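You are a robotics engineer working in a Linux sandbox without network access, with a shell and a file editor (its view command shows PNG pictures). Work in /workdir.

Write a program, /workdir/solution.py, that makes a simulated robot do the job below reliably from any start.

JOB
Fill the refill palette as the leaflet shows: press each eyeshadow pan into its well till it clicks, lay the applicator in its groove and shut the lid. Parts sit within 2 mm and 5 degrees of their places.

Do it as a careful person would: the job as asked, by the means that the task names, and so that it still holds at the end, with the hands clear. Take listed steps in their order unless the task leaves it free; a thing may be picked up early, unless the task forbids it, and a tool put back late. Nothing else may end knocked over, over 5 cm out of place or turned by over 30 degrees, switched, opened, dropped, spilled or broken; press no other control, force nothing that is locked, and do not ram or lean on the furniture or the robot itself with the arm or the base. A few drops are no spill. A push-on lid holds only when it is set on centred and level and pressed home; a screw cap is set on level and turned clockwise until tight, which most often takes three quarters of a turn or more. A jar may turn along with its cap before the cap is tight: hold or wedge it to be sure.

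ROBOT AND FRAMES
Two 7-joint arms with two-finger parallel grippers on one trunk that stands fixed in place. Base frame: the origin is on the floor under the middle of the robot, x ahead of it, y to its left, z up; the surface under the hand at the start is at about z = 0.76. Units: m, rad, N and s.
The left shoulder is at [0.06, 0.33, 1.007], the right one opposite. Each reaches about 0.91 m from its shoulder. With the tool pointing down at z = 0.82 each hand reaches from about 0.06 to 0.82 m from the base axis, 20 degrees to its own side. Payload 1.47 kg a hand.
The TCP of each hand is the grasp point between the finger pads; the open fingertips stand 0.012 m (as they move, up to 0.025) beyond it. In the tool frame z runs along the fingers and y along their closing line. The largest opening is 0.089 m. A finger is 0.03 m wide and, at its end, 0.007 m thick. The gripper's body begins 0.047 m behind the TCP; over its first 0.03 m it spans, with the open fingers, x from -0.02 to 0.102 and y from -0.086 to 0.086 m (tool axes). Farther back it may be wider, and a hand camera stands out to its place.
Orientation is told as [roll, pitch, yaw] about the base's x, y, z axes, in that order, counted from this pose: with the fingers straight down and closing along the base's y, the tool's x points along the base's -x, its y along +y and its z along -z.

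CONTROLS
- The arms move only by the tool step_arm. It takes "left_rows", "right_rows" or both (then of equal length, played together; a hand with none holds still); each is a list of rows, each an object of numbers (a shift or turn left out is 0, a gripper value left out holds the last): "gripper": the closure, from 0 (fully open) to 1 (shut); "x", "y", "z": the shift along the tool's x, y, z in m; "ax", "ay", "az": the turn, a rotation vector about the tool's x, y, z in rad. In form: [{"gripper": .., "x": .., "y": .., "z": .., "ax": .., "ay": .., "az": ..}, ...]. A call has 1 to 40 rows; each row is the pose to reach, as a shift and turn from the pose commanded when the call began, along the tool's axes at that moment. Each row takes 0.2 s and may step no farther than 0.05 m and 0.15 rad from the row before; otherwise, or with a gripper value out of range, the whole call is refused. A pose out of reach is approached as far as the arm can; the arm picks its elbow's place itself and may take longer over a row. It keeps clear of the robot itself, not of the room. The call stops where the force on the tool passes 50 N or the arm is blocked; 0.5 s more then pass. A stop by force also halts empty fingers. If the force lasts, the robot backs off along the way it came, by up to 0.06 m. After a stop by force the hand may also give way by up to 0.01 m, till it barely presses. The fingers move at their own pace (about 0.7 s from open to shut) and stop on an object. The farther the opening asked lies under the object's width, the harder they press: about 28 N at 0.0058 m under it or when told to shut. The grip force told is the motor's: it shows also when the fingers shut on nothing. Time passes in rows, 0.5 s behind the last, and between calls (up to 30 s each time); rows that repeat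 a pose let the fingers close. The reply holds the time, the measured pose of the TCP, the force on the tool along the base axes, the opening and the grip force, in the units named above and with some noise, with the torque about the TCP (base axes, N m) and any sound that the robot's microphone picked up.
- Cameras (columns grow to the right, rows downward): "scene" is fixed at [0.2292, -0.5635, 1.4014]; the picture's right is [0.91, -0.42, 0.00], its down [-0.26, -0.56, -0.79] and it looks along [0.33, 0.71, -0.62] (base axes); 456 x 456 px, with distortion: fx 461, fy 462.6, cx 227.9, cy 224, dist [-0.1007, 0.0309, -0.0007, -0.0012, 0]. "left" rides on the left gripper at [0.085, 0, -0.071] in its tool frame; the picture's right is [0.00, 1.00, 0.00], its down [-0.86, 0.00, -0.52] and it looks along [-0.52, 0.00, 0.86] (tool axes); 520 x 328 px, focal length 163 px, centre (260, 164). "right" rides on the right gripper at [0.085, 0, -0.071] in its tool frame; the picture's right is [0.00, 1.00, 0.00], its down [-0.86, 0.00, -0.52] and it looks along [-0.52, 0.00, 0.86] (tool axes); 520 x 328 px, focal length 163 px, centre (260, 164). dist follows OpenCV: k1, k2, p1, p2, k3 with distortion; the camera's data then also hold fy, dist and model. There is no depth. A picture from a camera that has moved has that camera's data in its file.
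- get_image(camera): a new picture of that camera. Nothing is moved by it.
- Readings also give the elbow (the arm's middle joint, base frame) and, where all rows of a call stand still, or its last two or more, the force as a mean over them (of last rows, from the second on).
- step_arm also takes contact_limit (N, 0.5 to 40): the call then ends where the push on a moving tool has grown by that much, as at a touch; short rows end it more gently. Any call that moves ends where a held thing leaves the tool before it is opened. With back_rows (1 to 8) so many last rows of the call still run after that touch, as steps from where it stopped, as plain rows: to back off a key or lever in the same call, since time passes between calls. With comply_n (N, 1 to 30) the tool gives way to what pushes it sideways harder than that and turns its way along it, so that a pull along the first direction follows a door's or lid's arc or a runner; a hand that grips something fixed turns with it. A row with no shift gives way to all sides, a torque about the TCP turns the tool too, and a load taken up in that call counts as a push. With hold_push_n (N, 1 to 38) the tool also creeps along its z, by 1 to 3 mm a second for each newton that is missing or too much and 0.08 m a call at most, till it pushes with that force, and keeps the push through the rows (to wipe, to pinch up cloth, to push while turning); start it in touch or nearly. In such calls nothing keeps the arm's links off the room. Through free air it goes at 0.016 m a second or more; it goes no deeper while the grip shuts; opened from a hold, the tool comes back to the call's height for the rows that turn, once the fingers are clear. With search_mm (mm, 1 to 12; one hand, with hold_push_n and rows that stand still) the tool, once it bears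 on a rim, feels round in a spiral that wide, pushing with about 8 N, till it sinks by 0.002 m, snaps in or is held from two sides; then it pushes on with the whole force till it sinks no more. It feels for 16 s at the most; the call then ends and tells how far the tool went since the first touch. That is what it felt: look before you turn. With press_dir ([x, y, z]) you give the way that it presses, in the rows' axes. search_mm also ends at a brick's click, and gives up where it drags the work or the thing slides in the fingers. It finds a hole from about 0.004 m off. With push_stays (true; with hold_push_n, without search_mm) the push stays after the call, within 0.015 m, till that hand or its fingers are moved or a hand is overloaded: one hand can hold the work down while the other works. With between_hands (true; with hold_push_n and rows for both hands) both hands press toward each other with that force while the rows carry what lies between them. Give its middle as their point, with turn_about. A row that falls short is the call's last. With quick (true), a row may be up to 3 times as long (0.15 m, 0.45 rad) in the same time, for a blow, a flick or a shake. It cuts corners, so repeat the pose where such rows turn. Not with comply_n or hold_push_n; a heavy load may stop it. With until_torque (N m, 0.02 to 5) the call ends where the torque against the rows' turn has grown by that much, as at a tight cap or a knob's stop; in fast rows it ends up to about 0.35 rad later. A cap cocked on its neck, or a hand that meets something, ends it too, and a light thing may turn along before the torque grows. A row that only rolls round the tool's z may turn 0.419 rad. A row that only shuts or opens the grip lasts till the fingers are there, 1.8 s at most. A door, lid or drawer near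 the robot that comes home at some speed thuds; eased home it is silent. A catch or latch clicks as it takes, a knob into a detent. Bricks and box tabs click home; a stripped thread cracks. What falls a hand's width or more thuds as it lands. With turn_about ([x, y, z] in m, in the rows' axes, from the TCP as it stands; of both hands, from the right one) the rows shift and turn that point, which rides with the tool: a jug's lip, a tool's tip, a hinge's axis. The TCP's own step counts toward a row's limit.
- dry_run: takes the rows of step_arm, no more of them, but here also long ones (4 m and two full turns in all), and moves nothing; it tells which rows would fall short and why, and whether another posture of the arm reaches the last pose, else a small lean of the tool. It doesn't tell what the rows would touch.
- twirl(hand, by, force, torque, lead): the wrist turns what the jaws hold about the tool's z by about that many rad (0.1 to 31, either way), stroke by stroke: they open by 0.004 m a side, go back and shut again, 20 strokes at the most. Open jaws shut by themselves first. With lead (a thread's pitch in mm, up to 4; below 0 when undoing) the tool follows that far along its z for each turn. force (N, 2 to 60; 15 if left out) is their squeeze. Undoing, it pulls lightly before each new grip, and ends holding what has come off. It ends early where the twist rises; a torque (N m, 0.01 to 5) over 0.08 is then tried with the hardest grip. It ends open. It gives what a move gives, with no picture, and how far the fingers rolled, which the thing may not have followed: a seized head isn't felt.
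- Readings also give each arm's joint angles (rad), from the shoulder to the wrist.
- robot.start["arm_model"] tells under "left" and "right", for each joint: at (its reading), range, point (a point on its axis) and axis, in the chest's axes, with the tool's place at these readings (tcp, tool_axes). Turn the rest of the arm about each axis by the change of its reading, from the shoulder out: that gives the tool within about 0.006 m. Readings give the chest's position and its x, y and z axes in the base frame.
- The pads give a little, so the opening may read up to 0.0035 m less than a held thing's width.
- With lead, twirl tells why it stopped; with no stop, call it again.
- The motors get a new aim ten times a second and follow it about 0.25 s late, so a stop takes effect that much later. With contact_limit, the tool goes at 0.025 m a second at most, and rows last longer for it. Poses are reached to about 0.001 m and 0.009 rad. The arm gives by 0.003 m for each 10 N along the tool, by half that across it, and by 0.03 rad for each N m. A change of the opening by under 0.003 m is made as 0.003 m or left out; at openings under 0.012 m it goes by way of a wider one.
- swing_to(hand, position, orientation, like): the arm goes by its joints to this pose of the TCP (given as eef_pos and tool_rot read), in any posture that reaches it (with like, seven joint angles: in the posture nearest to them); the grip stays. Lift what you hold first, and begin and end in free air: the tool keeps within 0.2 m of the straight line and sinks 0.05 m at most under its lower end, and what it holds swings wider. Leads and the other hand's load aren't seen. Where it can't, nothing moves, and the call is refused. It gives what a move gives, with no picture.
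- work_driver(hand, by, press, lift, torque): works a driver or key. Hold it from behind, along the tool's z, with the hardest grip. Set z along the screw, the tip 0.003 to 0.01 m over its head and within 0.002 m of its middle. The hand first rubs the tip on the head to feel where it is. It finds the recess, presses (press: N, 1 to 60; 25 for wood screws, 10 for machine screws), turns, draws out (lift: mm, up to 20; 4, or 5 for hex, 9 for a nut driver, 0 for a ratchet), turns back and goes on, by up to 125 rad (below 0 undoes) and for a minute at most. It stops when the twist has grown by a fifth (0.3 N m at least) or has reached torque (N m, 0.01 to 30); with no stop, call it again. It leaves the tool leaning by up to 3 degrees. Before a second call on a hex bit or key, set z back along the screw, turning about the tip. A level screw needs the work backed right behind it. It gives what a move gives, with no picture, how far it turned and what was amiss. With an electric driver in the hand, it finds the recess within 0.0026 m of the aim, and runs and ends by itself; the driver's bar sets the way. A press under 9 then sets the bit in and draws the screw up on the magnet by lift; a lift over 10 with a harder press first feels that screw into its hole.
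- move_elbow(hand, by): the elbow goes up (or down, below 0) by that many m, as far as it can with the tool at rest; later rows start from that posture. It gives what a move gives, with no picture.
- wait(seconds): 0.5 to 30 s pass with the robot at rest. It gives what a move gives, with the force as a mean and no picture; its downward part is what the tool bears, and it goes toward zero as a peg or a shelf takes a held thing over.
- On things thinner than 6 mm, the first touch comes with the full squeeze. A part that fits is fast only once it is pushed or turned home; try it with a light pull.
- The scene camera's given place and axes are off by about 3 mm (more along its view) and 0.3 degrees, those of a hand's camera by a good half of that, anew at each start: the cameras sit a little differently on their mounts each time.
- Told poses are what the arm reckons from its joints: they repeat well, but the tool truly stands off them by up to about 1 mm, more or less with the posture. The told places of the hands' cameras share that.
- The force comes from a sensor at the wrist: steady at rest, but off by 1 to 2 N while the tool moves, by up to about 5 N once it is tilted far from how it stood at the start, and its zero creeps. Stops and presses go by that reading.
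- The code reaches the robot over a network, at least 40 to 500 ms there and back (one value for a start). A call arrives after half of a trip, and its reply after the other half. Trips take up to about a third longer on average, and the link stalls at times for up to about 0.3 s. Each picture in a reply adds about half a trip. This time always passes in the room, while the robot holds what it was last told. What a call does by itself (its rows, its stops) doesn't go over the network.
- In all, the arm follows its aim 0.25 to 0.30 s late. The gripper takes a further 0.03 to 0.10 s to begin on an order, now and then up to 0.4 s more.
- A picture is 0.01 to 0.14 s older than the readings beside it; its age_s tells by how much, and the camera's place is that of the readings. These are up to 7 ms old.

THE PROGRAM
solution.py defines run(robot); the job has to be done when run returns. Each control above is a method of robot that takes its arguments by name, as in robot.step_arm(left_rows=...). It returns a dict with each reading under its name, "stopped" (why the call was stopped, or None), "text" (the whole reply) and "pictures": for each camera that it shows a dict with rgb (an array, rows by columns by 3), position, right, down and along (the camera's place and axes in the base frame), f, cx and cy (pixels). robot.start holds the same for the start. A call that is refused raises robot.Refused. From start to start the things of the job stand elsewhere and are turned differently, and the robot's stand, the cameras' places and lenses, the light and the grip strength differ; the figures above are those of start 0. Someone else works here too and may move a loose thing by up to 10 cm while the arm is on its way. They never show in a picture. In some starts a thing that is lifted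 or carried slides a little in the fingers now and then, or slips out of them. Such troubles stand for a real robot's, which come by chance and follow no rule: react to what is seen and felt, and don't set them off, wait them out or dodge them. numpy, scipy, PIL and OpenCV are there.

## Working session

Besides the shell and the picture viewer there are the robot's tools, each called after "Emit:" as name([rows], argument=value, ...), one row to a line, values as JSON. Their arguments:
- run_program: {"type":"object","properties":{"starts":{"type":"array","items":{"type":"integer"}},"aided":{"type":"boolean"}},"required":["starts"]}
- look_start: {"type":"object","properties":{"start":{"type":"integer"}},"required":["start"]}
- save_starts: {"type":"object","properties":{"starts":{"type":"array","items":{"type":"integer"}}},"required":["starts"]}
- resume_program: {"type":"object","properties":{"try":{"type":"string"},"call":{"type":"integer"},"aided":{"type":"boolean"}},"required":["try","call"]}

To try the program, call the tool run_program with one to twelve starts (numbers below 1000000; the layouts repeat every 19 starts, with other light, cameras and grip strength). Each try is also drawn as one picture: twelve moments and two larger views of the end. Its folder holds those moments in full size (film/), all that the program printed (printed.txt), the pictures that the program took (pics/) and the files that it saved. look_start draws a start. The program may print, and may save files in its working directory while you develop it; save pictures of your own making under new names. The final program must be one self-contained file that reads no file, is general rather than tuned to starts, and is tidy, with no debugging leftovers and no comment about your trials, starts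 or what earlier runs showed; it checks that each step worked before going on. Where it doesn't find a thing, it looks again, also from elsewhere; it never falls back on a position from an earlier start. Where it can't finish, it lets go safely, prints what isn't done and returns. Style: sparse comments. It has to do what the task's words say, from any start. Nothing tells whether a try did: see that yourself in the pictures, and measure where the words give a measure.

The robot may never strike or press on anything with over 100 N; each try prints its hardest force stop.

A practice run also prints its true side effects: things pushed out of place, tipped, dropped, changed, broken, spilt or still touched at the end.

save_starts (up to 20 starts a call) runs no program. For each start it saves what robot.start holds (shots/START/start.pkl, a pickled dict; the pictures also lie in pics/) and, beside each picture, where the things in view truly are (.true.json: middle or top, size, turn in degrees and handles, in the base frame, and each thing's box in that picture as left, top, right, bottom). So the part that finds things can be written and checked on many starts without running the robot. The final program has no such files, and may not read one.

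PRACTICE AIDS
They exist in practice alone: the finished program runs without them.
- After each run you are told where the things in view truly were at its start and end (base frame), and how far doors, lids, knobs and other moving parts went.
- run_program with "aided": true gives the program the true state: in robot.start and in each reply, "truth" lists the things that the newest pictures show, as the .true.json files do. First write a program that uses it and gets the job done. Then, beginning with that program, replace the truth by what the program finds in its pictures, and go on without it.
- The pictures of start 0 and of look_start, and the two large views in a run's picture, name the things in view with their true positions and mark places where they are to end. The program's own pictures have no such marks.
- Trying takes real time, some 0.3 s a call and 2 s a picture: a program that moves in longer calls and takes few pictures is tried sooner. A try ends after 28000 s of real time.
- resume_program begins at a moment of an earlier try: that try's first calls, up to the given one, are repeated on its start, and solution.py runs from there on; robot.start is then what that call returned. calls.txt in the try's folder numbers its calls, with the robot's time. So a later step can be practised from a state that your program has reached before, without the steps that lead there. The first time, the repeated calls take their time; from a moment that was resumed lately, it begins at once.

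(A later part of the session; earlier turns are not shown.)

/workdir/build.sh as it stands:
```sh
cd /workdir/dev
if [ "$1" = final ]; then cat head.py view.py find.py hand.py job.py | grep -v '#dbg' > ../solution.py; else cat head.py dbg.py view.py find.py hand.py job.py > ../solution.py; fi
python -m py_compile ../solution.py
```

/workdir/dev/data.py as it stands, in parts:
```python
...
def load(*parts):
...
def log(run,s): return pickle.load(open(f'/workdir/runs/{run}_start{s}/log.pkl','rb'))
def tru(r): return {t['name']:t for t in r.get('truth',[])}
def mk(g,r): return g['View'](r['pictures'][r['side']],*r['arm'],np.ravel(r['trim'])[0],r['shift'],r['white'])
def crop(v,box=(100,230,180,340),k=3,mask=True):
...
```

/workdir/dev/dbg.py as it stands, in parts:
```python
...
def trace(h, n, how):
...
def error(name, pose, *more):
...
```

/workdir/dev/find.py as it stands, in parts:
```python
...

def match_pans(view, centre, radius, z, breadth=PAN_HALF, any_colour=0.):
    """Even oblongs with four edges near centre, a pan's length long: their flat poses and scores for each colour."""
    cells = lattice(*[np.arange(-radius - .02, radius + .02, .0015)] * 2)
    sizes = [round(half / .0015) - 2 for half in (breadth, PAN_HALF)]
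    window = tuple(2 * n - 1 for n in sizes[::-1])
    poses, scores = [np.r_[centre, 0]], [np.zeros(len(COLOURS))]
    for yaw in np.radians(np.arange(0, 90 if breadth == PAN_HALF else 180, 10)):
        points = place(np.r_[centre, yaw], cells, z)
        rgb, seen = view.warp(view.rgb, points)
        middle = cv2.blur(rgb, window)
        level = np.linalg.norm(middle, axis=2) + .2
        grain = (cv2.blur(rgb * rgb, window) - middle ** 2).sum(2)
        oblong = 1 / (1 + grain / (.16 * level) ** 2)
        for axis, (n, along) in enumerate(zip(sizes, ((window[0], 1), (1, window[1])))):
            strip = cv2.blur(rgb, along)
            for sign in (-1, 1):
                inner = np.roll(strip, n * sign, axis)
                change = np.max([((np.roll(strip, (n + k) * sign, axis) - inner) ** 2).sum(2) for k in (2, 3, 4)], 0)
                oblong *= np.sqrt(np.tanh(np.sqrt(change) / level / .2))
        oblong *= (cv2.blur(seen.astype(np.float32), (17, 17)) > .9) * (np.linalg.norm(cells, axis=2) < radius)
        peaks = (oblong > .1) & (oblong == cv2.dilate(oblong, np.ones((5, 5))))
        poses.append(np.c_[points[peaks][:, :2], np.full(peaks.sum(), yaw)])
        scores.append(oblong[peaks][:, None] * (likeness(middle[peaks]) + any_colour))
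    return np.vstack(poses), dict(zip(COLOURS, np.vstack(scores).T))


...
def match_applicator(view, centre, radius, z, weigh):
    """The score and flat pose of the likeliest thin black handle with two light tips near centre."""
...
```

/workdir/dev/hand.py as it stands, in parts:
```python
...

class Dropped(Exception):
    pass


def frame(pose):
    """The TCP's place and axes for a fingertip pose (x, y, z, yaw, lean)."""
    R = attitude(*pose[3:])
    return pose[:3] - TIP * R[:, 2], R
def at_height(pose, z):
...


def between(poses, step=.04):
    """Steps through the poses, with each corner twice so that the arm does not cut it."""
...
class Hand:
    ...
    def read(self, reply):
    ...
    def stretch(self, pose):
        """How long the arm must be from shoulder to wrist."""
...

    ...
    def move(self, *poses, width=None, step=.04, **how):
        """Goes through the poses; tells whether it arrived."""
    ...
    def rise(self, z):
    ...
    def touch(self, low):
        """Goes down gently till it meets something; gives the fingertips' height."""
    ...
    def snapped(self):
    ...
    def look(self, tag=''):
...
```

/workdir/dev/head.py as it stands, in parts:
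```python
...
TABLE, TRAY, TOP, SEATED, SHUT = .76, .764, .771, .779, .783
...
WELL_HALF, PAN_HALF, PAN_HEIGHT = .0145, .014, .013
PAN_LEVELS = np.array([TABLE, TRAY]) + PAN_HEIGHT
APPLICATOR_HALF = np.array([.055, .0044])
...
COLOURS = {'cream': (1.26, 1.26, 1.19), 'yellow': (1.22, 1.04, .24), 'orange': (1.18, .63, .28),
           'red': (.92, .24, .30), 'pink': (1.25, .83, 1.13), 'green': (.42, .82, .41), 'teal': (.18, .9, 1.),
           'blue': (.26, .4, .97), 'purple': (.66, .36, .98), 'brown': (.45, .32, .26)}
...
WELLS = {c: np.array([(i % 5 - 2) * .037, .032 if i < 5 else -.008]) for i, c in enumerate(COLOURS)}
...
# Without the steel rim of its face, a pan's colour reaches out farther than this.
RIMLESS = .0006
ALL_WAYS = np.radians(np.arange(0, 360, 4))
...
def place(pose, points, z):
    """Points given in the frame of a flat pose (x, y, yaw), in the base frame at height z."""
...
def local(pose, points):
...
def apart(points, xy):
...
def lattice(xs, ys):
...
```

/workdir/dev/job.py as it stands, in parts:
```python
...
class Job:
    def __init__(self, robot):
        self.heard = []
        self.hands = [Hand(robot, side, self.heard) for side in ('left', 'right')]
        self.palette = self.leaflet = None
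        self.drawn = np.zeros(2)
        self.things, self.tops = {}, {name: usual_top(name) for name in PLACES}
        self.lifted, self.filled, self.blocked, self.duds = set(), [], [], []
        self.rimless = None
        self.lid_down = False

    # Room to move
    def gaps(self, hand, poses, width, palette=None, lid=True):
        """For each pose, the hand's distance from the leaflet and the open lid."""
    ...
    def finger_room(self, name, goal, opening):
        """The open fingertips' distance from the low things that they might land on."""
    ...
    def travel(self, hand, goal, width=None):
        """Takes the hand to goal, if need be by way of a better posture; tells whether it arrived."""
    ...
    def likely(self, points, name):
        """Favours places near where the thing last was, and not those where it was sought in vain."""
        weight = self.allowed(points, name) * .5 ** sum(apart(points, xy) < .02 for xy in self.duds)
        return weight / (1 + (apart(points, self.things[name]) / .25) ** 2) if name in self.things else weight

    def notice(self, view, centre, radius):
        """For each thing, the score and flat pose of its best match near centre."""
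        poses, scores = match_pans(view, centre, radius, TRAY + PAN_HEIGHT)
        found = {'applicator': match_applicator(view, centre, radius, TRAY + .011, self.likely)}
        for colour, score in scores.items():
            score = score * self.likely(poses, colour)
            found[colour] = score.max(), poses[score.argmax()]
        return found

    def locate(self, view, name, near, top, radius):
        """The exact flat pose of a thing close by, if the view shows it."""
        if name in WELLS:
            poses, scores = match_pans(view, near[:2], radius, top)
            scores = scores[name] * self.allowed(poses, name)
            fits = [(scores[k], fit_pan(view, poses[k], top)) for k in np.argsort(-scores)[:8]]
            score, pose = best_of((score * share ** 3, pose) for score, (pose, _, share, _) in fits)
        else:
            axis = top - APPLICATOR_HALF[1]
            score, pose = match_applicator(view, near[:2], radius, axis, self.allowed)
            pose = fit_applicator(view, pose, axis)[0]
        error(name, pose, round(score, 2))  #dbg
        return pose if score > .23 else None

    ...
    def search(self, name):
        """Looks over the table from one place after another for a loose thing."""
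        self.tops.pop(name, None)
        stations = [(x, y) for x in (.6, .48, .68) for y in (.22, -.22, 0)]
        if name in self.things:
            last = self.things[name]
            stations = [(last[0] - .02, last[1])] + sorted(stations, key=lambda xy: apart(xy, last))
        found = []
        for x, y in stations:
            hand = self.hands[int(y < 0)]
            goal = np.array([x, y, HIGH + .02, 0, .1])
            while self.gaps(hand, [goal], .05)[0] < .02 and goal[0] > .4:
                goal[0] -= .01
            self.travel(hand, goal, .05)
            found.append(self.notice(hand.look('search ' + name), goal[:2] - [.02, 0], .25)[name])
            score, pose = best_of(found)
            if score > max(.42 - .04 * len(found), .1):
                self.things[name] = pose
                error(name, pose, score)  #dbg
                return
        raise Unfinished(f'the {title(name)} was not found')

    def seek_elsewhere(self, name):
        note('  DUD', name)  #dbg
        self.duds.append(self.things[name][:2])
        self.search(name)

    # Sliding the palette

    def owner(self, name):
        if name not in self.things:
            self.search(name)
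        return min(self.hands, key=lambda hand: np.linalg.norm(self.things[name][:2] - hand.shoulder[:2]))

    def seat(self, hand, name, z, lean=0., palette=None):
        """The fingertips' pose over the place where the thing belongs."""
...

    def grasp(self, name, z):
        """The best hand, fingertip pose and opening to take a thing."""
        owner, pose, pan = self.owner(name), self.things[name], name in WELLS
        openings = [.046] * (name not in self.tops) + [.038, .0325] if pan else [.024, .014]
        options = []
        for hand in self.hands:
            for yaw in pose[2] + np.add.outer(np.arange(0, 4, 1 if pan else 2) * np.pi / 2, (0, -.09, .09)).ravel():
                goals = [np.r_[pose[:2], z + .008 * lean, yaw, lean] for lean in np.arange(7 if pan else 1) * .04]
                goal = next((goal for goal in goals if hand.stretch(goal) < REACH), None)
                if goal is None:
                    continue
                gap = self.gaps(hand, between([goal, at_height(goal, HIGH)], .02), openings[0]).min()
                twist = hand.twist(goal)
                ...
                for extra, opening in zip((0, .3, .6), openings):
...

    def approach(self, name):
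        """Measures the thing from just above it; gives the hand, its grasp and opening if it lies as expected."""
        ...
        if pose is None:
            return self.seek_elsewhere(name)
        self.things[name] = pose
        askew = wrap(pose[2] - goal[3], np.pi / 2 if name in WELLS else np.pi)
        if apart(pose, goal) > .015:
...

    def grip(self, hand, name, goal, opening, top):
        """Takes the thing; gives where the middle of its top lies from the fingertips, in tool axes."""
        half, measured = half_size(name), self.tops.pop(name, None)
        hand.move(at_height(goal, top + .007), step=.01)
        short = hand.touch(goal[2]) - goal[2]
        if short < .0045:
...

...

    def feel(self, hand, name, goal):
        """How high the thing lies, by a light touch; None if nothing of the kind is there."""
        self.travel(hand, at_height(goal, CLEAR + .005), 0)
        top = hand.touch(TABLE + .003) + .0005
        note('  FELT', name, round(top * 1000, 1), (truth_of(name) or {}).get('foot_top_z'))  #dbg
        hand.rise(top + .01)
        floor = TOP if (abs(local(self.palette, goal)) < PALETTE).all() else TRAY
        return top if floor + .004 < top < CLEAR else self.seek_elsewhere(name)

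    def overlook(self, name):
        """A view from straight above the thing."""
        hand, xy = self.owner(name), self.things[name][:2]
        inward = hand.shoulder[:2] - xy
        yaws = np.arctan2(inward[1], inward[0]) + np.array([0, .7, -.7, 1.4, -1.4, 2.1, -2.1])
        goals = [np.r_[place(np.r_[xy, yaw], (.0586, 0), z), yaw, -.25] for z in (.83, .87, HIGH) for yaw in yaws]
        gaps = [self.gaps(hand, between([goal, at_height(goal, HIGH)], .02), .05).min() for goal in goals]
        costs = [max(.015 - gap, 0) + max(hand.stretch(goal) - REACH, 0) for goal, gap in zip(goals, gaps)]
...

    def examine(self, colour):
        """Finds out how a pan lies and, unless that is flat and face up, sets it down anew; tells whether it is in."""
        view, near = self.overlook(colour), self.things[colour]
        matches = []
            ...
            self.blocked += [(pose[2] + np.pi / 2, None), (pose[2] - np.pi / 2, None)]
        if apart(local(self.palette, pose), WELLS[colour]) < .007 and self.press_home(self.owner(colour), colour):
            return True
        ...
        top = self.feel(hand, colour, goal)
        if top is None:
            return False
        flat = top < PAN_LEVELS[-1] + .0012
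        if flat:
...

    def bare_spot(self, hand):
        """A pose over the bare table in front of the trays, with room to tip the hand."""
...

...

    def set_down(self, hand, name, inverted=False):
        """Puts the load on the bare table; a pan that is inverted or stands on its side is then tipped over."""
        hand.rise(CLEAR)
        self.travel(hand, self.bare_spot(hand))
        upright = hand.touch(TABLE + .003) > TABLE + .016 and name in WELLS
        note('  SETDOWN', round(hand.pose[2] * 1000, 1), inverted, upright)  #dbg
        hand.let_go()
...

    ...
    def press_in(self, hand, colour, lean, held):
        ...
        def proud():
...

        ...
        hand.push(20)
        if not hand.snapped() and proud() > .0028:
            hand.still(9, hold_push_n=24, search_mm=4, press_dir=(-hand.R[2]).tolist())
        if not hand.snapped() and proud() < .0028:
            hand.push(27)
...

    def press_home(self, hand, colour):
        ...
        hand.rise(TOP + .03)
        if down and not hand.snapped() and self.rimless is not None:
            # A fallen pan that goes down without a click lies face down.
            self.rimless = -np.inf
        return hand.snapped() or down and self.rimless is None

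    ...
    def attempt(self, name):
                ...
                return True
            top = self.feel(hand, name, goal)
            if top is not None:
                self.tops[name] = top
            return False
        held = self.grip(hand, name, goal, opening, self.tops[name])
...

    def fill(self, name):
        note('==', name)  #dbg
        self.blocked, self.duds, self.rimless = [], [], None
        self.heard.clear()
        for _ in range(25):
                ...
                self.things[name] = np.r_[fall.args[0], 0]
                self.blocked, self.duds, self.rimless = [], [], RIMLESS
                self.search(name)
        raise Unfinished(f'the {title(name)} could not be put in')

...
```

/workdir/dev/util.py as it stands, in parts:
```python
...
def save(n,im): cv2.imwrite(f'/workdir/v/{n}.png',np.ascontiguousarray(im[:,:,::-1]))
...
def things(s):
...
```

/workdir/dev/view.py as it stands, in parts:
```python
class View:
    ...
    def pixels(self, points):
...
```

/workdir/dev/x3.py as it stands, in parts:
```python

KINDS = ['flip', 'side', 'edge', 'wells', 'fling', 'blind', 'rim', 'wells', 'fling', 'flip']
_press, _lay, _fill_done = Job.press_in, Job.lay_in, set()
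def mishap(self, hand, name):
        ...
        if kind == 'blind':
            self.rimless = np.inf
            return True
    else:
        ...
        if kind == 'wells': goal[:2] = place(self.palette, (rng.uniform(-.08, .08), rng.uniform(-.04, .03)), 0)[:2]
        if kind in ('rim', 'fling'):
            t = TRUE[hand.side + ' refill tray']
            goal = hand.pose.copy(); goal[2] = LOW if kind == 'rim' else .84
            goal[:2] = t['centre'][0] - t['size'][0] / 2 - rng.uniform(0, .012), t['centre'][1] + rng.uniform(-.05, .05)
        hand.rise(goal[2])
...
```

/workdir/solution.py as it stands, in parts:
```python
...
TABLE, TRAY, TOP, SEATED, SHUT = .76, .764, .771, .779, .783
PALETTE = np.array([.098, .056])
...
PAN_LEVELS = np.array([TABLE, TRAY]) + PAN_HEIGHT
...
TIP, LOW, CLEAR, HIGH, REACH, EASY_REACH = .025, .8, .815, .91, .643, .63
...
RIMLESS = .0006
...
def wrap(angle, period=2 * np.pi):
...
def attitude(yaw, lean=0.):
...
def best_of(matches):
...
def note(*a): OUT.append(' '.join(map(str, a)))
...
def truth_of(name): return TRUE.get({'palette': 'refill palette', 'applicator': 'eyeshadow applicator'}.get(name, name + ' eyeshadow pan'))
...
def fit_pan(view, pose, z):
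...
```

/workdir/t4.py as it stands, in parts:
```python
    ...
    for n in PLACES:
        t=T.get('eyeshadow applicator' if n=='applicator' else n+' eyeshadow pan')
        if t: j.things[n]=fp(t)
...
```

```bash
cd /workdir && cat > ev.sh <<'E'
# events of a trace, compact
for d in "$@"; do echo "##### $d: $(tail -1 $d/printed.txt)"; grep -E "^==|PRESS|LOST|TRUTH|FELT|SLIDE|SETDOWN|HOME|LIES|LID|MISHAP|RIM|OVER|DUD|MISSED|HELD|out of reach|search|thud|pop|found [a-z]+ .*\] [0-9.]+$|look [0-9]+ (over|above)" $d/trace.txt | grep -v "TRUTH refill palette lid" | sed -E "s/^ +[lr] t.*(out of reach|search_mm|thud|pop).*/<\1>/; s/ eyeshadow pan//; s/\['snap'\]/snap/; s/(PRESS|FELT|LOST|RIM|DUD|MISSED|HOME) [a-z]+/\1/; s/HELD.*/HELD/; s/ *look ([0-9]+) ([a-z]+) [a-z]+ side.*/ \2#\1/; s/TRUTH refill palette \[.*->/PAL/; s/TRUTH ([a-z]+) \[.*-> /T-\1/; s/found [a-z]+ \[[^]]*\] err/e/; s/np.float[0-9]+//g; s/(\.[0-9][0-9][0-9])[0-9]+/\1/g; s/[()]//g" | cut -c1-150 | paste -sd' ' | sed 's/==/\n/g' | tr -s ' ' | sed 's/\[ /[/g; s/ \]/]/g; s/, /,/g' | tail -n +2; done
E
sh ev.sh runs/018_* | cut -c1-2500
```

```text
##### runs/018_start53: Stopped: the orange pan was not found. Not done: orange pan, red pan, pink pan, green pan, teal pan, blue pan, purple pan, brown pan, applicator, lid.
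 cream above#6 e [-0.9 -0.7 1.] 0.63 HELD MISHAP flip SETDOWN 766.9 True False T-cream[0.346,-0.198,0.775] 91.0 77 T-cream[0.346,-0.198,0.77] -89.0 167 LOST search#10 T-cream[0.346,-0.199,0.766] -89.0 180 e [-1.8 -2.5 -1.] 0.868 over#11 e [-2.3 -3. -1.] OVER [1.03,0.93,0.52] FELT 773.0 [0.76,0.773] RIM 0.28 0.93 180 above#12 e [-1. 1. -0.3] 0.39 HELD <search_mm> PRESS right -0.1 [] over#15 PAL [0.544,-0.057,0.765] 44.0 0 T-cream[0.469,-0.085,0.772] -45.0 180 e [-2.2 -3.3 5.] OVER [1.08,0.9,0.53] FELT 778.9 [0.766,0.779] PAL [0.541,-0.053,0.765] 48.0 0 HELD SETDOWN 768.4 False False over#17 T-cream[0.345,-0.199,0.767] 90.0 180 e [-1.7 -3. 0.] OVER [1.06,0.96,0.51] FELT 772.9 [0.76,0.773] RIM 0.53 0.96 180 above#18 e [0.2 1. -1.7] 0.34 HELD <search_mm> PRESS right -0.3 [] over#21 PAL [0.548,-0.051,0.765] 50.0 0 e [-1.7 -3.3 1.] OVER [0.93,0.73,0.56] FELT 779.0 [0.766,0.779] HELD SETDOWN 767.2 False False over#23 e [-130.9 -113.2 39.] OVER [1.04,0.86,0.56] FELT 772.8 [0.766,0.78] RIM 0.57 0.83 178 above#24 T-cream[0.346,-0.2,0.767] -90.0 180 e [-0.2 0.2 0.3] 0.63 HELD <search_mm> PRESS right -0.5 [] over#27 PAL [0.555,-0.051,0.765] 50.0 0 T-cream[0.483,-0.088,0.772] -40.0 180 e [0. -4.6 0.] OVER [1.0,0.67,0.54] FELT 778.9 [0.766,0.779] HELD SETDOWN 766.9 False False over#29 T-cream[0.345,-0.203,0.767] 90.0 180 e [-2.1 -3.2 0.] OVER [1.03,0.91,0.62] FELT 772.9 [0.76,0.773] RIM 0.75 0.95 180 HELD LOST search#31 e [-0.8 -4.1 0.] 0.847 over#32 e [-2.8 -3.1 0.] OVER [1.05,0.91,0.63] FELT 773.0 [0.76,0.773] RIM 0.51 0.88 180 above#33 e [-0.3 -0. -1.5] 0.55 HELD <search_mm> PRESS right -0.6 [] over#36 PAL [0.546,-0.048,0.765] 48.0 0 T-cream[0.473,-0.082,0.772] -42.0 180 e [-0.6 -4.7 -8.] OVER [0.96,0.9,0.59] FELT 778.8 [0.766,0.779] PAL [0.547,-0.059,0.765] 42.0 0 HELD SETDOWN 767.4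 False False over#38 T-cream[0.346,-0.201,0.767] 90.0 180 e [-2.1 -4. 0.] OVER [1.07,0.97,0.55] FELT 773.0 [0.76,0.773] RIM 0.58 0.84 180 above#39 e [-0.6 -1. 0.] 0.7 HELD <search_mm> PRESS right -1.9 [] over#42 T-cream[0.469,-0.087,0.772] 131.0 180 e [-1.1 -5.1 -1.] OVER [1.05,0.86,0.56] e [0.8 -2.6 1.4] 0.84 HOME 778.3 [] FELT 778.9 [0.766,0.779] HELD SETDOWN 766.4 False False over#45 T-cream[0.345,-0.203,0.767] -89.0 180 e [-1.7 -2.2 -1.] OVER [1.04,0.84,0.56] FELT 772.9 [0.76,0.773] RIM 0.58 0.76 180 HELD SETDOWN 767.1 True False T-cream[0.345,-0.199,0.775] 89.0 102 T-cream[0.345,-0.198,0.769] -90.0 12 over#49 e [-1.4 -2. 0.] OVER [1.08,1.08,0.55] FELT 773.0 [0.76,0.773] RIM 0.12 1.0 
 yellow above#54 e [1.6 -0.7 -0.2] 0.86 HELD MISHAP flip SETDOWN 766.8 True False T-yellow[0.345,0.2,0.775] -180.0 77 T-yellow[0.345,0.199,0.77] 180.0 167 LOST search#58 e [-2.8 -1.1 0.] 0.879 over#59 e [1.2 -0.1 0.] OVER [1.13,1.13,0.55] FELT 772.6 [0.76,0.773] RIM 1.0 0.97 180 HELD SETDOWN 766.5 True False T-yellow[0.345,0.197,0.775] 90.0 101 T-yellow[0.345,0.197,0.771] -91.0 13 over#63 T-yellow[0.345,0.198,0.766] -89.0 0 e [1. 1.1 -1.] OVER [1.12,1.11,0.52] FELT 772.6 [0.76,0.773] RIM 0.21 1.0 0 above#64 e [0.9 0.1 0.2] 0.91 HELD LOST search#66 T-yellow[0.462,-0.091,0.786] -140.0 0 e [7.7 -4.4 0.] 0.904 over#67 e [-1.4 1. 0.] OVER [1.13,0.74,0.31] FELT 791.8 [0.779,0.792] HELD SETDOWN 764.9 False False over#69 T-yellow[0.346,-0.197,0.766] 1.0 0 e [-0.9 -0.7 -1.] OVER [1.11,1.11,0.55] FELT 773.1 [0.76,0.773] RIM 0.15 1.0 0 above#70 e [1.1 0.2 -0.3] 0.86 HELD PRESS right -0.2 snap T-yellow[0.489,-0.066,0.773] 42.0 0 
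 orange above#74 e [0.4 -0.6 0.] 0.87 HELD MISHAP side SETDOWN 767.1 False False T-orange[0.345,-0.198,0.775] 89.0 78 LOST search#77 search#78 search#79 search#80 search#81 search#82 search#83 search#84 search#85 search#86
##### runs/018_start55: Stopped: the yellow pan was not found. Not done: yellow pan, orange pan, red pan, pink pan, green pan, teal pan, blue pan, purple pan, brown pan, applicator, lid.
 cream above#6 e [-2.2 0.1 -0.8] 0.39 HELD MISHAP flip SETDOWN 766.4 True False T-cream[0.348,-0.198,0.775] 180.0 78 T-cream[0.348,-0.198,0.77] 180.0 167 LOST search#10 T-cream[0.348,-0.197,0.766] -180.0 180 e [-4.1 -1.2 0.] 0.794 over#11 e [-1.6 -0.2 0.] OVER [1.04,0.88,0.37] FELT 772.7 [0.76,0.773] RIM 1.09 1.0 180 HELD SETDOWN 767.8 True False T-cream[0.349,-0.199,0.775] 180.0 102 T-cream[0.349,-0.199,0.77] -179.0 13 over#15 T-cream[0.348,-0.199,0.766] -179.0 0 e [-1.8 -0. -1.] OVER [1.02,0.91,0.42] FELT 772.6 [0.76,0.773] RIM 0.19 1.0 0 above#16 e [-0.7 1. 0.6] 0.3 HELD PRESS right 0.3 snap 
 yellow above#20 e [0. -1.4 -0.2] 0.94 HELD MISHAP side SETDOWN 766.7 False False T-yellow[0.349,0.2,0.775] 89.0 77 LOST search#23 search#24 search#25 search#26 search#27 search#28 search#29 search#30 search#31 search#32
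```

```bash
cd /workdir && cat > t8.py <<'E'
import sys; sys.path.insert(0,'dev')
from data import *
G=load('head','view','find','hand')
globals().update({k:v for k,v in G.items() if not k.startswith('__') and k not in('log',)})
ims=[]
for a in sys.argv[1:]:
    run,s,k=a.split(':'); L=log(run,int(s)); tag,r=L[int(k)]; v=mk(G,r)
    c=tag.split()[1]; t=[t for _,q in L[:int(k)+1] if (t:=tru(q).get('eyeshadow applicator' if c=='applicator' else c+' eyeshadow pan'))][-1]; z=t['foot_top_z'][1]
    uv=v.pixels(np.r_[t['centre'][:2],z]).round().astype(int).clip(32,[488,296]); K=4
    im=np.ascontiguousarray(crop(v,(uv[1]-32,uv[1]+32,uv[0]-32,uv[0]+32),K,False)); cv2.putText(im,f"{a} t{t['tilt']}",(3,12),0,.45,(255,255,0)); ims.append(im)
n=min(len(ims),6)
while len(ims)%n: ims.append(ims[0]*0)
save('a',np.vstack([np.hstack(ims[i:i+n]) for i in range(0,len(ims),n)]))
E
python t8.py 018:53:11 018:53:17 018:53:29 018:53:49 018:53:59 018:53:63 018:55:11 018:55:15 018:53:77 018:55:23 018:53:12 018:53:50
```

```text
(no output)
```

View /workdir/v/a.png

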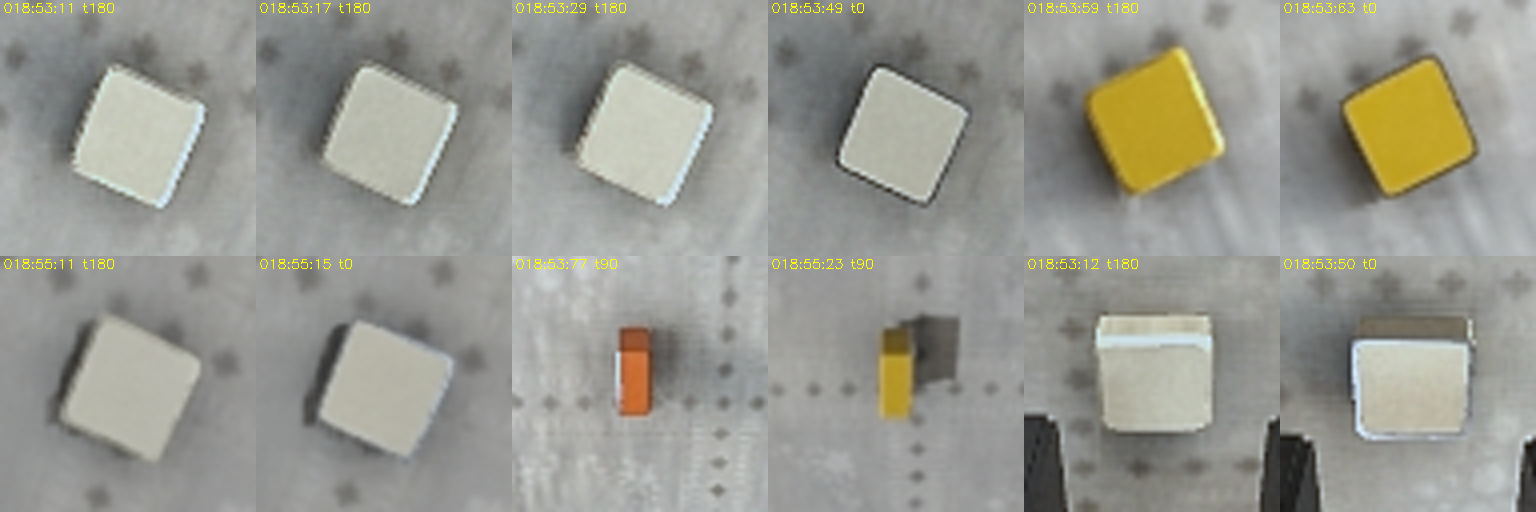

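```bash
cd /workdir && cat > ed.py <<'E'
def sub(path, pairs):
    s=open(path).read()
    for a,b in pairs:
        if isinstance(a,tuple):
            i=s.index(a[0]); j=s.index(a[1],i); s=s[:i]+b+s[j:]
        else:
            assert s.count(a)==1,(path,s.count(a),a)
            s=s.replace(a,b)
    open(path,'w').write(s)
E
python - <<'E'
from ed import sub
sub('dev/head.py',[("RIMLESS = .0006","RIMLESS = .0004")])
sub('dev/job.py',[
(("    def notice(self","    def locate("),'''    def notice(self, view, centre, radius, breadths=(PAN_HALF,)):
        """For each thing, the score and flat pose of its best match near centre."""
        found = {'applicator': match_applicator(view, centre, radius, TRAY + .011, self.likely)}
        poses, scores, _ = match_pans(view, centre, radius, TRAY + PAN_HEIGHT, breadths)
        for colour, score in scores.items():
            score = score * self.likely(poses, colour)
            found[colour] = score.max(), poses[score.argmax()]
        return found

'''),
("poses, scores = match_pans(view, near[:2], radius, top)","poses, scores, _ = match_pans(view, near[:2], radius, top)"),
("goal[:2] - [.02, 0], .25)[name])","goal[:2] - [.02, 0], .25, BREADTHS)[name])"),
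(("        view, near = self.overlook(colour)","        if apart(local(self.palette, pose), WELLS"),'''        view = self.overlook(colour)
        poses, scores, breadths = match_pans(view, self.things[colour][:2], .024, SEATED, BREADTHS, any_colour=.2)
        best = scores[colour].argmax()
        error(colour, poses[best], 'OVER', [round(max(scores[colour][breadths == b], default=0), 2) for b in BREADTHS])  #dbg
        if scores[colour][best] < .1:
            return self.seek_elsewhere(colour)
        pose = self.things[colour] = poses[best]
        if breadths[best] < PAN_HALF:
            self.blocked += [(pose[2] + np.pi / 2, None), (pose[2] - np.pi / 2, None)]
'''),
("""        if not hand.snapped() and proud() > .0028:
            self.set_down(hand, colour)
""","""        if not hand.snapped() and (proud() > .0028 or self.rimless is not None):
            # A fallen pan that goes down without a click lies face down.
            self.set_down(hand, colour, inverted=proud() < .0028)
"""),
(("        if down and not hand.snapped() and self.rimless","        return hand.snapped() or down"),""),
])
sub('dev/head.py',[("PAN_LEVELS =","BREADTHS = PAN_HALF, .0105, PAN_HEIGHT / 2\nPAN_LEVELS =")])
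sub('dev/find.py',[
(("def match_pans(","        points = place(np.r_[centre, yaw], cells, z)\n        rgb, seen"),'''def match_pans(view, centre, radius, z, breadths=(PAN_HALF,), any_colour=0.):
    """Even oblongs near centre, a pan's length long: their flat poses, scores for each colour and half breadths."""
    cells = lattice(*[np.arange(-radius - .02, radius + .02, .0015)] * 2)
    found, scores = [np.r_[centre, 0, PAN_HALF]], [np.zeros(len(COLOURS))]
    for breadth, yaw in ((b, np.radians(a)) for b in breadths for a in range(0, 90 if b == PAN_HALF else 180, 10)):
        sizes = [round(half / .0015) - 2 for half in (breadth, PAN_HALF)]
        window = tuple(2 * n - 1 for n in sizes[::-1])
'''),
("        oblong = 1 / (1 + grain","        oblong = (1 if breadth == PAN_HALF else .85) / (1 + grain"),
("        poses.append(np.c_[points[peaks][:, :2], np.full(peaks.sum(), yaw)])\n","        found.append(np.c_[points[peaks][:, :2], np.tile((yaw, breadth), (peaks.sum(), 1))])\n"),
("    return np.vstack(poses), dict(zip(COLOURS, np.vstack(scores).T))\n","    found = np.vstack(found)\n    return found[:, :3], dict(zip(COLOURS, np.vstack(scores).T)), found[:, 3]\n"),
])
E
sh build.sh; cat > t9.py <<'E'
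import sys,time,glob,os; sys.path.insert(0,'dev')
from data import *
G=load('head','view','find','hand')
globals().update({k:v for k,v in G.items() if not k.startswith('__') and k not in('log',)})
# true and false scores for every loose pan in search views
rows=[]
for d in sys.argv[1:]:
    run,s=d[5:8],int(d.split('start')[1]); n=0
    for k,(tag,r) in enumerate(log(run,s)):
        if not tag.startswith('search'): continue
        n+=1
        if n>9: break
        v=mk(G,r); t0=time.time(); c0=r['arm'][0][:2]-[.02,0]
        poses,sc,br=match_pans(v,c0,.25,TRAY+PAN_HEIGHT,BREADTHS)
        foot,axes=r['leaflet']; dd=(place(np.zeros(3),poses[:,:2],SEATED)-foot)@axes; ok=(dd[:,2]<-.01)|(abs(dd[:,0])>.24)
        out=[]
        for c in COLOURS:
            t=tru(r).get(c+' eyeshadow pan'); S=sc[c]*ok
            near=apart(poses,np.array(t['centre']))<.03 if t else np.zeros(len(S),bool)
            f=(S*~near).argmax()
            if c==tag.split()[1] or (S*~near).max()>.3: out.append(f"{c}{'*'*(c==tag.split()[1])} t{t and t['tilt']} {(S*near).max():.2f} F{S[f]*~near[f]:.2f}/{br[f]*1000:.0f}")
        print(run,s,k,' | '.join(out), f'{time.time()-t0:.1f}s')
E
python t9.py runs/018_* runs/016_start53 runs/016_start56
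```

```text
018 53 10 cream* t180 0.87 F0.38/10 | brown t0 0.00 F0.42/6 2.1s
018 53 31 cream* t180 0.85 F0.46/6 | brown t0 0.00 F0.38/6 2.1s
018 53 58 cream t0 0.00 F0.39/14 | yellow* t180 0.88 F0.00/14 | brown t0 0.00 F0.53/6 2.1s
018 53 66 cream t0 0.43 F0.54/6 | yellow* t0 0.92 F0.00/14 2.0s
018 53 77 cream t0 0.51 F0.48/6 | orange* t90 0.70 F0.00/14 | brown t0 0.00 F0.31/6 2.0s
018 53 78 cream t0 0.70 F0.46/6 | orange* t90 0.00 F0.00/14 2.0s
018 53 79 cream t0 0.51 F0.45/14 | orange* t90 0.00 F0.00/14 2.0s
018 53 80 cream t0 0.26 F0.45/6 | orange* t90 0.00 F0.00/14 1.8s
018 53 81 cream t0 0.17 F0.44/6 | orange* t90 0.00 F0.00/14 1.8s
018 55 10 cream* t180 0.80 F0.44/6 | brown t0 0.00 F0.50/6 1.7s
018 55 23 cream t0 0.00 F0.59/6 | yellow* t90 0.75 F0.00/14 | brown t0 0.00 F0.55/6 1.7s
018 55 24 cream t0 0.63 F0.53/14 | yellow* t90 0.02 F0.00/14 1.7s
018 55 25 cream t0 0.48 F0.49/14 | yellow* t90 0.29 F0.00/14 | brown t0 0.00 F0.40/6 1.7s
018 55 26 cream t0 0.61 F0.51/14 | yellow* t90 0.00 F0.00/14 1.9s
018 55 27 cream t0 0.60 F0.47/14 | yellow* t90 0.00 F0.00/14 | brown t0 0.90 F0.42/6 1.9s
018 55 28 cream t0 0.64 F0.52/14 | yellow* t90 0.00 F0.00/14 | brown t0 0.93 F0.34/6 1.9s
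018 55 29 cream t0 0.60 F0.46/14 | yellow* t90 0.00 F0.00/14 2.0s
018 55 30 cream t0 0.00 F0.51/6 | yellow* t90 0.00 F0.00/14 | brown t0 0.00 F0.45/6 2.1s
016 53 32 cream t0 0.30 F0.34/14 | teal* t22 0.71 F0.00/14 1.9s
016 53 34 cream t0 0.82 F0.36/6 | teal* t22 0.74 F0.00/14 2.0s
016 53 36 cream t0 0.78 F0.37/14 | teal* t22 0.75 F0.00/14 2.0s
016 53 38 cream t0 0.78 F0.36/6 | teal* t22 0.74 F0.00/14 2.0s
016 53 40 cream t0 0.73 F0.38/6 | teal* t22 0.71 F0.00/14 2.1s
016 53 42 cream t0 0.77 F0.38/14 | teal* t22 0.74 F0.00/14 2.0s
016 53 44 cream t0 0.31 F0.39/6 | teal* t22 0.61 F0.00/14 2.0s
016 53 46 cream t0 0.74 F0.37/6 | teal* t22 0.72 F0.00/14 2.1s
016 53 49 cream t0 0.72 F0.39/6 | teal* t22 0.72 F0.00/14 2.2s
016 56 10 cream* t0 0.53 F0.45/14 | pink t0 0.67 F0.30/6 2.1s
016 56 33 cream* t0 0.68 F0.50/6 | brown t0 0.87 F0.40/6 2.1s
```

```bash
cd /workdir && python - <<'E'
from ed import sub
sub('dev/hand.py',[("class Dropped(Exception):\n    pass\n","class Dropped(Exception):\n    pass\n\n\nclass Astray(Exception):\n    \"\"\"A thing is not to be had where it seemed to lie.\"\"\"\n")])
sub('dev/job.py',[
("self.things[name]) / .25) ** 2)","self.things[name]) / .15) ** 2)"),
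(("    def seek_elsewhere(","    # Sliding the palette"),""),
("            found.append(self.notice(hand.look('search ' + name), goal[:2] - [.02, 0], .25, BREADTHS)[name])\n",
 "            breadths = BREADTHS if self.fallen else BREADTHS[:1]\n            found.append(self.notice(hand.look('search ' + name), goal[:2] - [.02, 0], .25, breadths)[name])\n"),
("        self.rimless = None\n        self.lid_down = False\n","        self.rimless, self.fallen, self.lid_down = RIMLESS, False, False\n"),
(("    def grasp(self","    def approach("),'''    def holds(self, hand, name, z):
        """Fingertip poses round a thing: upright as far as the arm allows, or leaning to get a stray pan out."""
        pose, pan = self.things[name], name in WELLS
        for yaw in pose[2] + np.add.outer(np.arange(0, 4, 1 if pan else 2) * np.pi / 2, (0, -.09, .09)).ravel():
            for leans in [np.arange(7 if pan else 1) * .04] + [(-.3,), (-.55,), (-.8,)] * (pan and name not in self.tops):
                goals = [np.r_[pose[:2], z + .008 * abs(lean), yaw, lean] for lean in leans]
                yield from [goal for goal in goals if hand.stretch(goal) < REACH][:1]

    def grasp(self, name, z):
        """The best hand, fingertip pose and opening to take a thing."""
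        openings = [.046] * (name not in self.tops) + [.038, .0325] if name in WELLS else [.024, .014]
        options = []
        for hand in self.hands:
            for goal in self.holds(hand, name, z):
                gap = self.gaps(hand, between([goal, at_height(goal, HIGH)], .02), openings[0]).min()
                twist, yaw = hand.twist(goal), goal[3]
                cost = (60 * max(.025 - gap, 0) + 4 * abs(goal[4]) + 3 * abs(wrap(yaw - self.things[name][2], np.pi / 2))
                        + (abs(twist) > 3) + 15 * max(hand.stretch(goal) - .62, 0) + (hand is not self.owner(name))
                        + .05 * abs(twist - hand.twist(self.seat(hand, name, TOP))))
                for extra, opening in zip((0, .3, .6), openings if gap > 0 else ()):
                    extra += 300 * np.clip(.002 - self.finger_room(name, goal, opening), 0, .005)
                    extra += sum(w in (opening, None) and abs(wrap(a - yaw)) < .3 for a, w in self.blocked)
                    options.append((-cost - extra, hand, goal, opening))
        if not options:
            raise Astray
        return best_of(options)[1:]

'''),
("            return self.seek_elsewhere(name)\n        self.things[name] = pose\n","            raise Astray\n        self.things[name] = pose\n"),
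(("    def feel(self","    def overlook("),'''    def feel(self, hand, name, goal):
        """How high the thing lies, by a light touch."""
        corner = -.015 * np.sign(goal[4]) * attitude(*goal[3:])[:, 0] * -1 * (goal[4] < 0)
        self.travel(hand, at_height(goal - [*corner, 0, 0], CLEAR + .005), 0)
        top = hand.touch(TABLE + .003) + .0005 - .015 * np.sin(abs(goal[4]))
        note('  FELT', name, round(top * 1000, 1), (truth_of(name) or {}).get('foot_top_z'))  #dbg
        hand.rise(hand.pose[2] + .01)
        xy = local(self.palette, goal)
        floor = TOP if (abs(xy) < PALETTE).all() else TRAY
        if any(apart(xy, WELLS[colour]) < .024 for colour in self.filled):
            floor = SEATED
        if not floor + .004 < top < CLEAR:
            raise Astray
        return top

'''.replace("corner = -.015 * np.sign(goal[4]) * attitude(*goal[3:])[:, 0] * -1 * (goal[4] < 0)","corner = .015 * np.clip(goal[4] * 4, -1, 1) * attitude(*goal[3:])[:, 0]")),
("            return self.seek_elsewhere(colour)\n","            raise Astray\n"),
(("        if top is None:\n            return False\n        flat","    def bare_spot"),'''        flat = top < PAN_LEVELS[-1] + .0012 and goal[4] >= 0
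        if flat:
            top = PAN_LEVELS[abs(PAN_LEVELS - top).argmin()]
            _, _, share, swell = fit_pan(view, pose, top)
            note('  RIM', colour, round(swell * 1000, 2), round(share, 2), (truth_of(colour) or {}).get('tilt'))  #dbg
            if swell < self.rimless or not self.fallen:
                self.tops[colour] = top
                return False
        hand, goal, opening = self.grasp(colour, top - .006 if top < SEATED - .001 else max(top - .008, TOP + .0015))
        self.travel(hand, at_height(goal, top + .025), opening)
        if self.grip(hand, colour, hand.near(goal), opening, top) is None:
            raise Astray
        self.rimless, self.fallen = swell + .00015 if flat else self.rimless, True
        self.set_down(hand, colour, inverted=flat)
        return False

'''),
("""        hand.rise(CLEAR)
        self.travel(hand, self.bare_spot(hand))
        upright = hand.touch(TABLE + .003) > TABLE + .016 and name in WELLS
""","""        hand.rise(CLEAR)
        self.travel(hand, np.r_[self.bare_spot(hand)[:4], hand.pose[4]])
        upright = hand.touch(TABLE + .003) > TABLE + .016 + .008 * abs(hand.pose[4]) and name in WELLS
"""),
("(proud() > .0028 or self.rimless is not None)","(proud() > .0028 or self.fallen)"),
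("down and self.rimless is None","down and not self.fallen"),
("""            top = self.feel(hand, name, goal)
            if top is not None:
                self.tops[name] = top
""","""            self.tops[name] = self.feel(hand, name, goal)
"""),
("self.blocked, self.duds, self.rimless = [], [], None\n","self.blocked, self.duds, self.rimless, self.fallen = [], [], RIMLESS, False\n"),
("""                self.blocked, self.duds, self.rimless = [], [], RIMLESS
                self.search(name)
""","""                self.blocked, self.duds, self.fallen = [], [], True
                self.search(name)
            except Astray:
                note('  DUD', name)  #dbg
                self.duds.append(self.things[name][:2])
                self.search(name)
"""),
("        hand.move(at_height(goal, top + .007), step=.01)\n","        hand.move(at_height(goal, top + .007 + .015 * abs(goal[4])), step=.01)\n"),
])
sub('dev/x3.py',[("self.rimless = np.inf\n","self.rimless, self.fallen = np.inf, True\n"),
("'fling', 'flip']","'fling', 'behind']"),
("        if kind in ('rim', 'fling'):","""        if kind == 'behind':
            xy = place(self.palette, (rng.uniform(-.1, .1), .056 + rng.uniform(.055, .075)), 0)[:2]
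            goals = [np.r_[xy, LOW, self.palette[2] + np.pi / 2, -.6]]
            if self.gaps(hand, goals, .03)[0] > .005 and hand.stretch(goals[0]) < .63: goal = goals[0]
        if kind in ('rim', 'fling'):"""),
("t['centre'][0] - t['size'][0] / 2","t['centre'][0] - .08"),
])
E
sh build.sh && cat dev/x3.py >> solution.py && python -m py_compile solution.py && python - <<'E'
import sys; sys.path.insert(0,'dev')
from data import *
G=load('head')
print(G['attitude'](0,.3).round(2), G['attitude'](0,-.8).round(2))
E
```

```text
[[-0.96  0.    0.3 ]
 [ 0.    1.    0.  ]
 [-0.3   0.   -0.96]] [[-0.7   0.   -0.72]
 [ 0.    1.    0.  ]
 [ 0.72  0.   -0.7 ]]
```

Emit:
run_program(starts=[53,55], aided=true)

```text
start 53: the program ran to its end; ended at 1756 s after 756 calls; force stops 2, the hardest at 57 N; side effects: none; picture: runs/019_start53/film.png
truly, at the start (base frame, m): refill palette middle [0.55, -0.056, 0.765], turned 45.0 degrees; eyeshadow applicator middle [0.544, 0.206, 0.775], turned -97.0 degrees; cream eyeshadow pan middle [0.597, -0.283, 0.77], turned -82.0 degrees; yellow eyeshadow pan middle [0.593, 0.231, 0.77], turned -86.0 degrees; orange eyeshadow pan middle [0.546, -0.317, 0.77], turned -89.0 degrees; red eyeshadow pan middle [0.65, 0.249, 0.77], turned -107.0 degrees; pink eyeshadow pan middle [0.602, -0.338, 0.77], turned -75.0 degrees; green eyeshadow pan middle [0.593, -0.228, 0.77], turned -89.0 degrees; teal eyeshadow pan middle [0.643, 0.194, 0.77], turned -100.0 degrees; blue eyeshadow pan middle [0.541, -0.257, 0.77], turned -96.0 degrees; purple eyeshadow pan middle [0.586, 0.171, 0.77], turned -107.0 degrees; brown eyeshadow pan middle [0.637, 0.14, 0.77], turned -93.0 degrees; refill palette lid middle [0.493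, 0.001, 0.823], turned to 105.0 degrees (shut 0.0, open 105.0); left refill tray middle [0.596, 0.2, 0.765], turned -97.0 degrees; right refill tray middle [0.55, -0.286, 0.765], turned -86.0 degrees; stopwatch lanyard middle [0.533, -0.439, 0.763]
truly, at the end (base frame, m): refill palette middle [0.539, -0.047, 0.765], turned 42.0 degrees; eyeshadow applicator middle [0.567, -0.079, 0.77], turned -138.0 degrees; cream eyeshadow pan middle [0.462, -0.073, 0.773], turned 132.0 degrees; yellow eyeshadow pan middle [0.49, -0.048, 0.773], turned -139.0 degrees; orange eyeshadow pan middle [0.517, -0.024, 0.773], turned 131.0 degrees; red eyeshadow pan middle [0.545, 0.001, 0.773], turned 42.0 degrees; pink eyeshadow pan middle [0.573, 0.026, 0.773], turned 41.0 degrees; green eyeshadow pan middle [0.489, -0.103, 0.773], turned 132.0 degrees; teal eyeshadow pan middle [0.516, -0.078, 0.773], turned -48.0 degrees; blue eyeshadow pan middle [0.544, -0.053, 0.773], turned -48.0 degrees; purple eyeshadow pan middle [0.572, -0.029, 0.773], turned 42.0 degrees; brown eyeshadow pan middle [0.599, -0.004, 0.773], turned -138.0 degrees; stopwatch lanyard middle [0.533, -0.439, 0.763]; stopwatch lanyard middle [0.537, -0.443, 0.762]; whistle middle [0.539, -0.466, 0.769], turned -100.0 degrees; little powder bowl middle [0.56, 0.41, 0.776], turned -90.0 degrees
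truly, parts that move: refill palette lid turns from 0 (shut) to 105 (open) degrees: 105 at the start, 0 to 105 on the way, 0 at the end
All pans and the applicator are in, and the lid is shut.

start 55: the program ran to its end; ended at 2289 s after 701 calls; force stops 0; side effects: none; picture: runs/019_start55/film.png
truly, at the start (base frame, m): refill palette middle [0.55, 0.063, 0.765], turned -158.0 degrees; eyeshadow applicator middle [0.525, 0.264, 0.775], turned -76.0 degrees; cream eyeshadow pan middle [0.606, -0.141, 0.77], turned -89.0 degrees; yellow eyeshadow pan middle [0.563, 0.304, 0.77], turned -65.0 degrees; orange eyeshadow pan middle [0.55, -0.169, 0.77], turned -96.0 degrees; red eyeshadow pan middle [0.609, 0.341, 0.77], turned -86.0 degrees; pink eyeshadow pan middle [0.603, -0.196, 0.77], turned -82.0 degrees; green eyeshadow pan middle [0.608, -0.086, 0.77], turned -96.0 degrees; teal eyeshadow pan middle [0.622, 0.288, 0.77], turned -79.0 degrees; blue eyeshadow pan middle [0.553, -0.109, 0.77], turned -103.0 degrees; purple eyeshadow pan middle [0.577, 0.246, 0.77], turned -86.0 degrees; brown eyeshadow pan middle [0.636, 0.235, 0.77], turned -72.0 degrees; right refill tray middle [0.558, -0.139, 0.765], turned -93.0 degrees; stopwatch lanyard middle [0.533, -0.339, 0.763]; refill palette lid middle [0.58, -0.011, 0.823], turned to 105.0 degrees (shut 0.0, open 105.0); knotted lanyard hank middle [0.568, -0.332, 0.767], turned -98.0 degrees
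truly, at the end (base frame, m): refill palette middle [0.553, 0.063, 0.765], turned -158.0 degrees; eyeshadow applicator middle [0.525, 0.264, 0.775], turned -76.0 degrees; cream eyeshadow pan middle [0.633, 0.061, 0.773], turned -158.0 degrees; yellow eyeshadow pan middle [0.599, 0.047, 0.773], turned -68.0 degrees; orange eyeshadow pan middle [0.565, 0.033, 0.773], turned 22.0 degrees; red eyeshadow pan middle [0.531, 0.019, 0.773], turned 112.0 degrees; pink eyeshadow pan middle [0.456, -0.07, 0.774], turned -134.0 degrees; green eyeshadow pan middle [0.608, -0.086, 0.77], turned -96.0 degrees; teal eyeshadow pan middle [0.622, 0.288, 0.77], turned -79.0 degrees; blue eyeshadow pan middle [0.553, -0.109, 0.77], turned -103.0 degrees; purple eyeshadow pan middle [0.577, 0.246, 0.77], turned -86.0 degrees; brown eyeshadow pan middle [0.636, 0.235, 0.77], turned -72.0 degrees; stopwatch lanyard middle [0.524, -0.41, 0.762]; stopwatch lanyard middle [0.529, -0.402, 0.763]; whistle middle [0.539, -0.366, 0.769], turned -100.0 degrees; stopwatch lanyard middle [0.533, -0.339, 0.763]
truly, parts that move: refill palette lid turns from 0 (shut) to 105 (open) degrees: 105 at the start, 101.7 to 105 on the way, 104.4 at the end; stopwatch reset button slides from 0 (shut) to 2 (open) mm: -0 at the start, -0 to -0 on the way, -0 at the end
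Stopped: the pink pan could not be put in. Not done: pink pan, green pan, teal pan, blue pan, purple pan, brown pan, applicator, lid.
```

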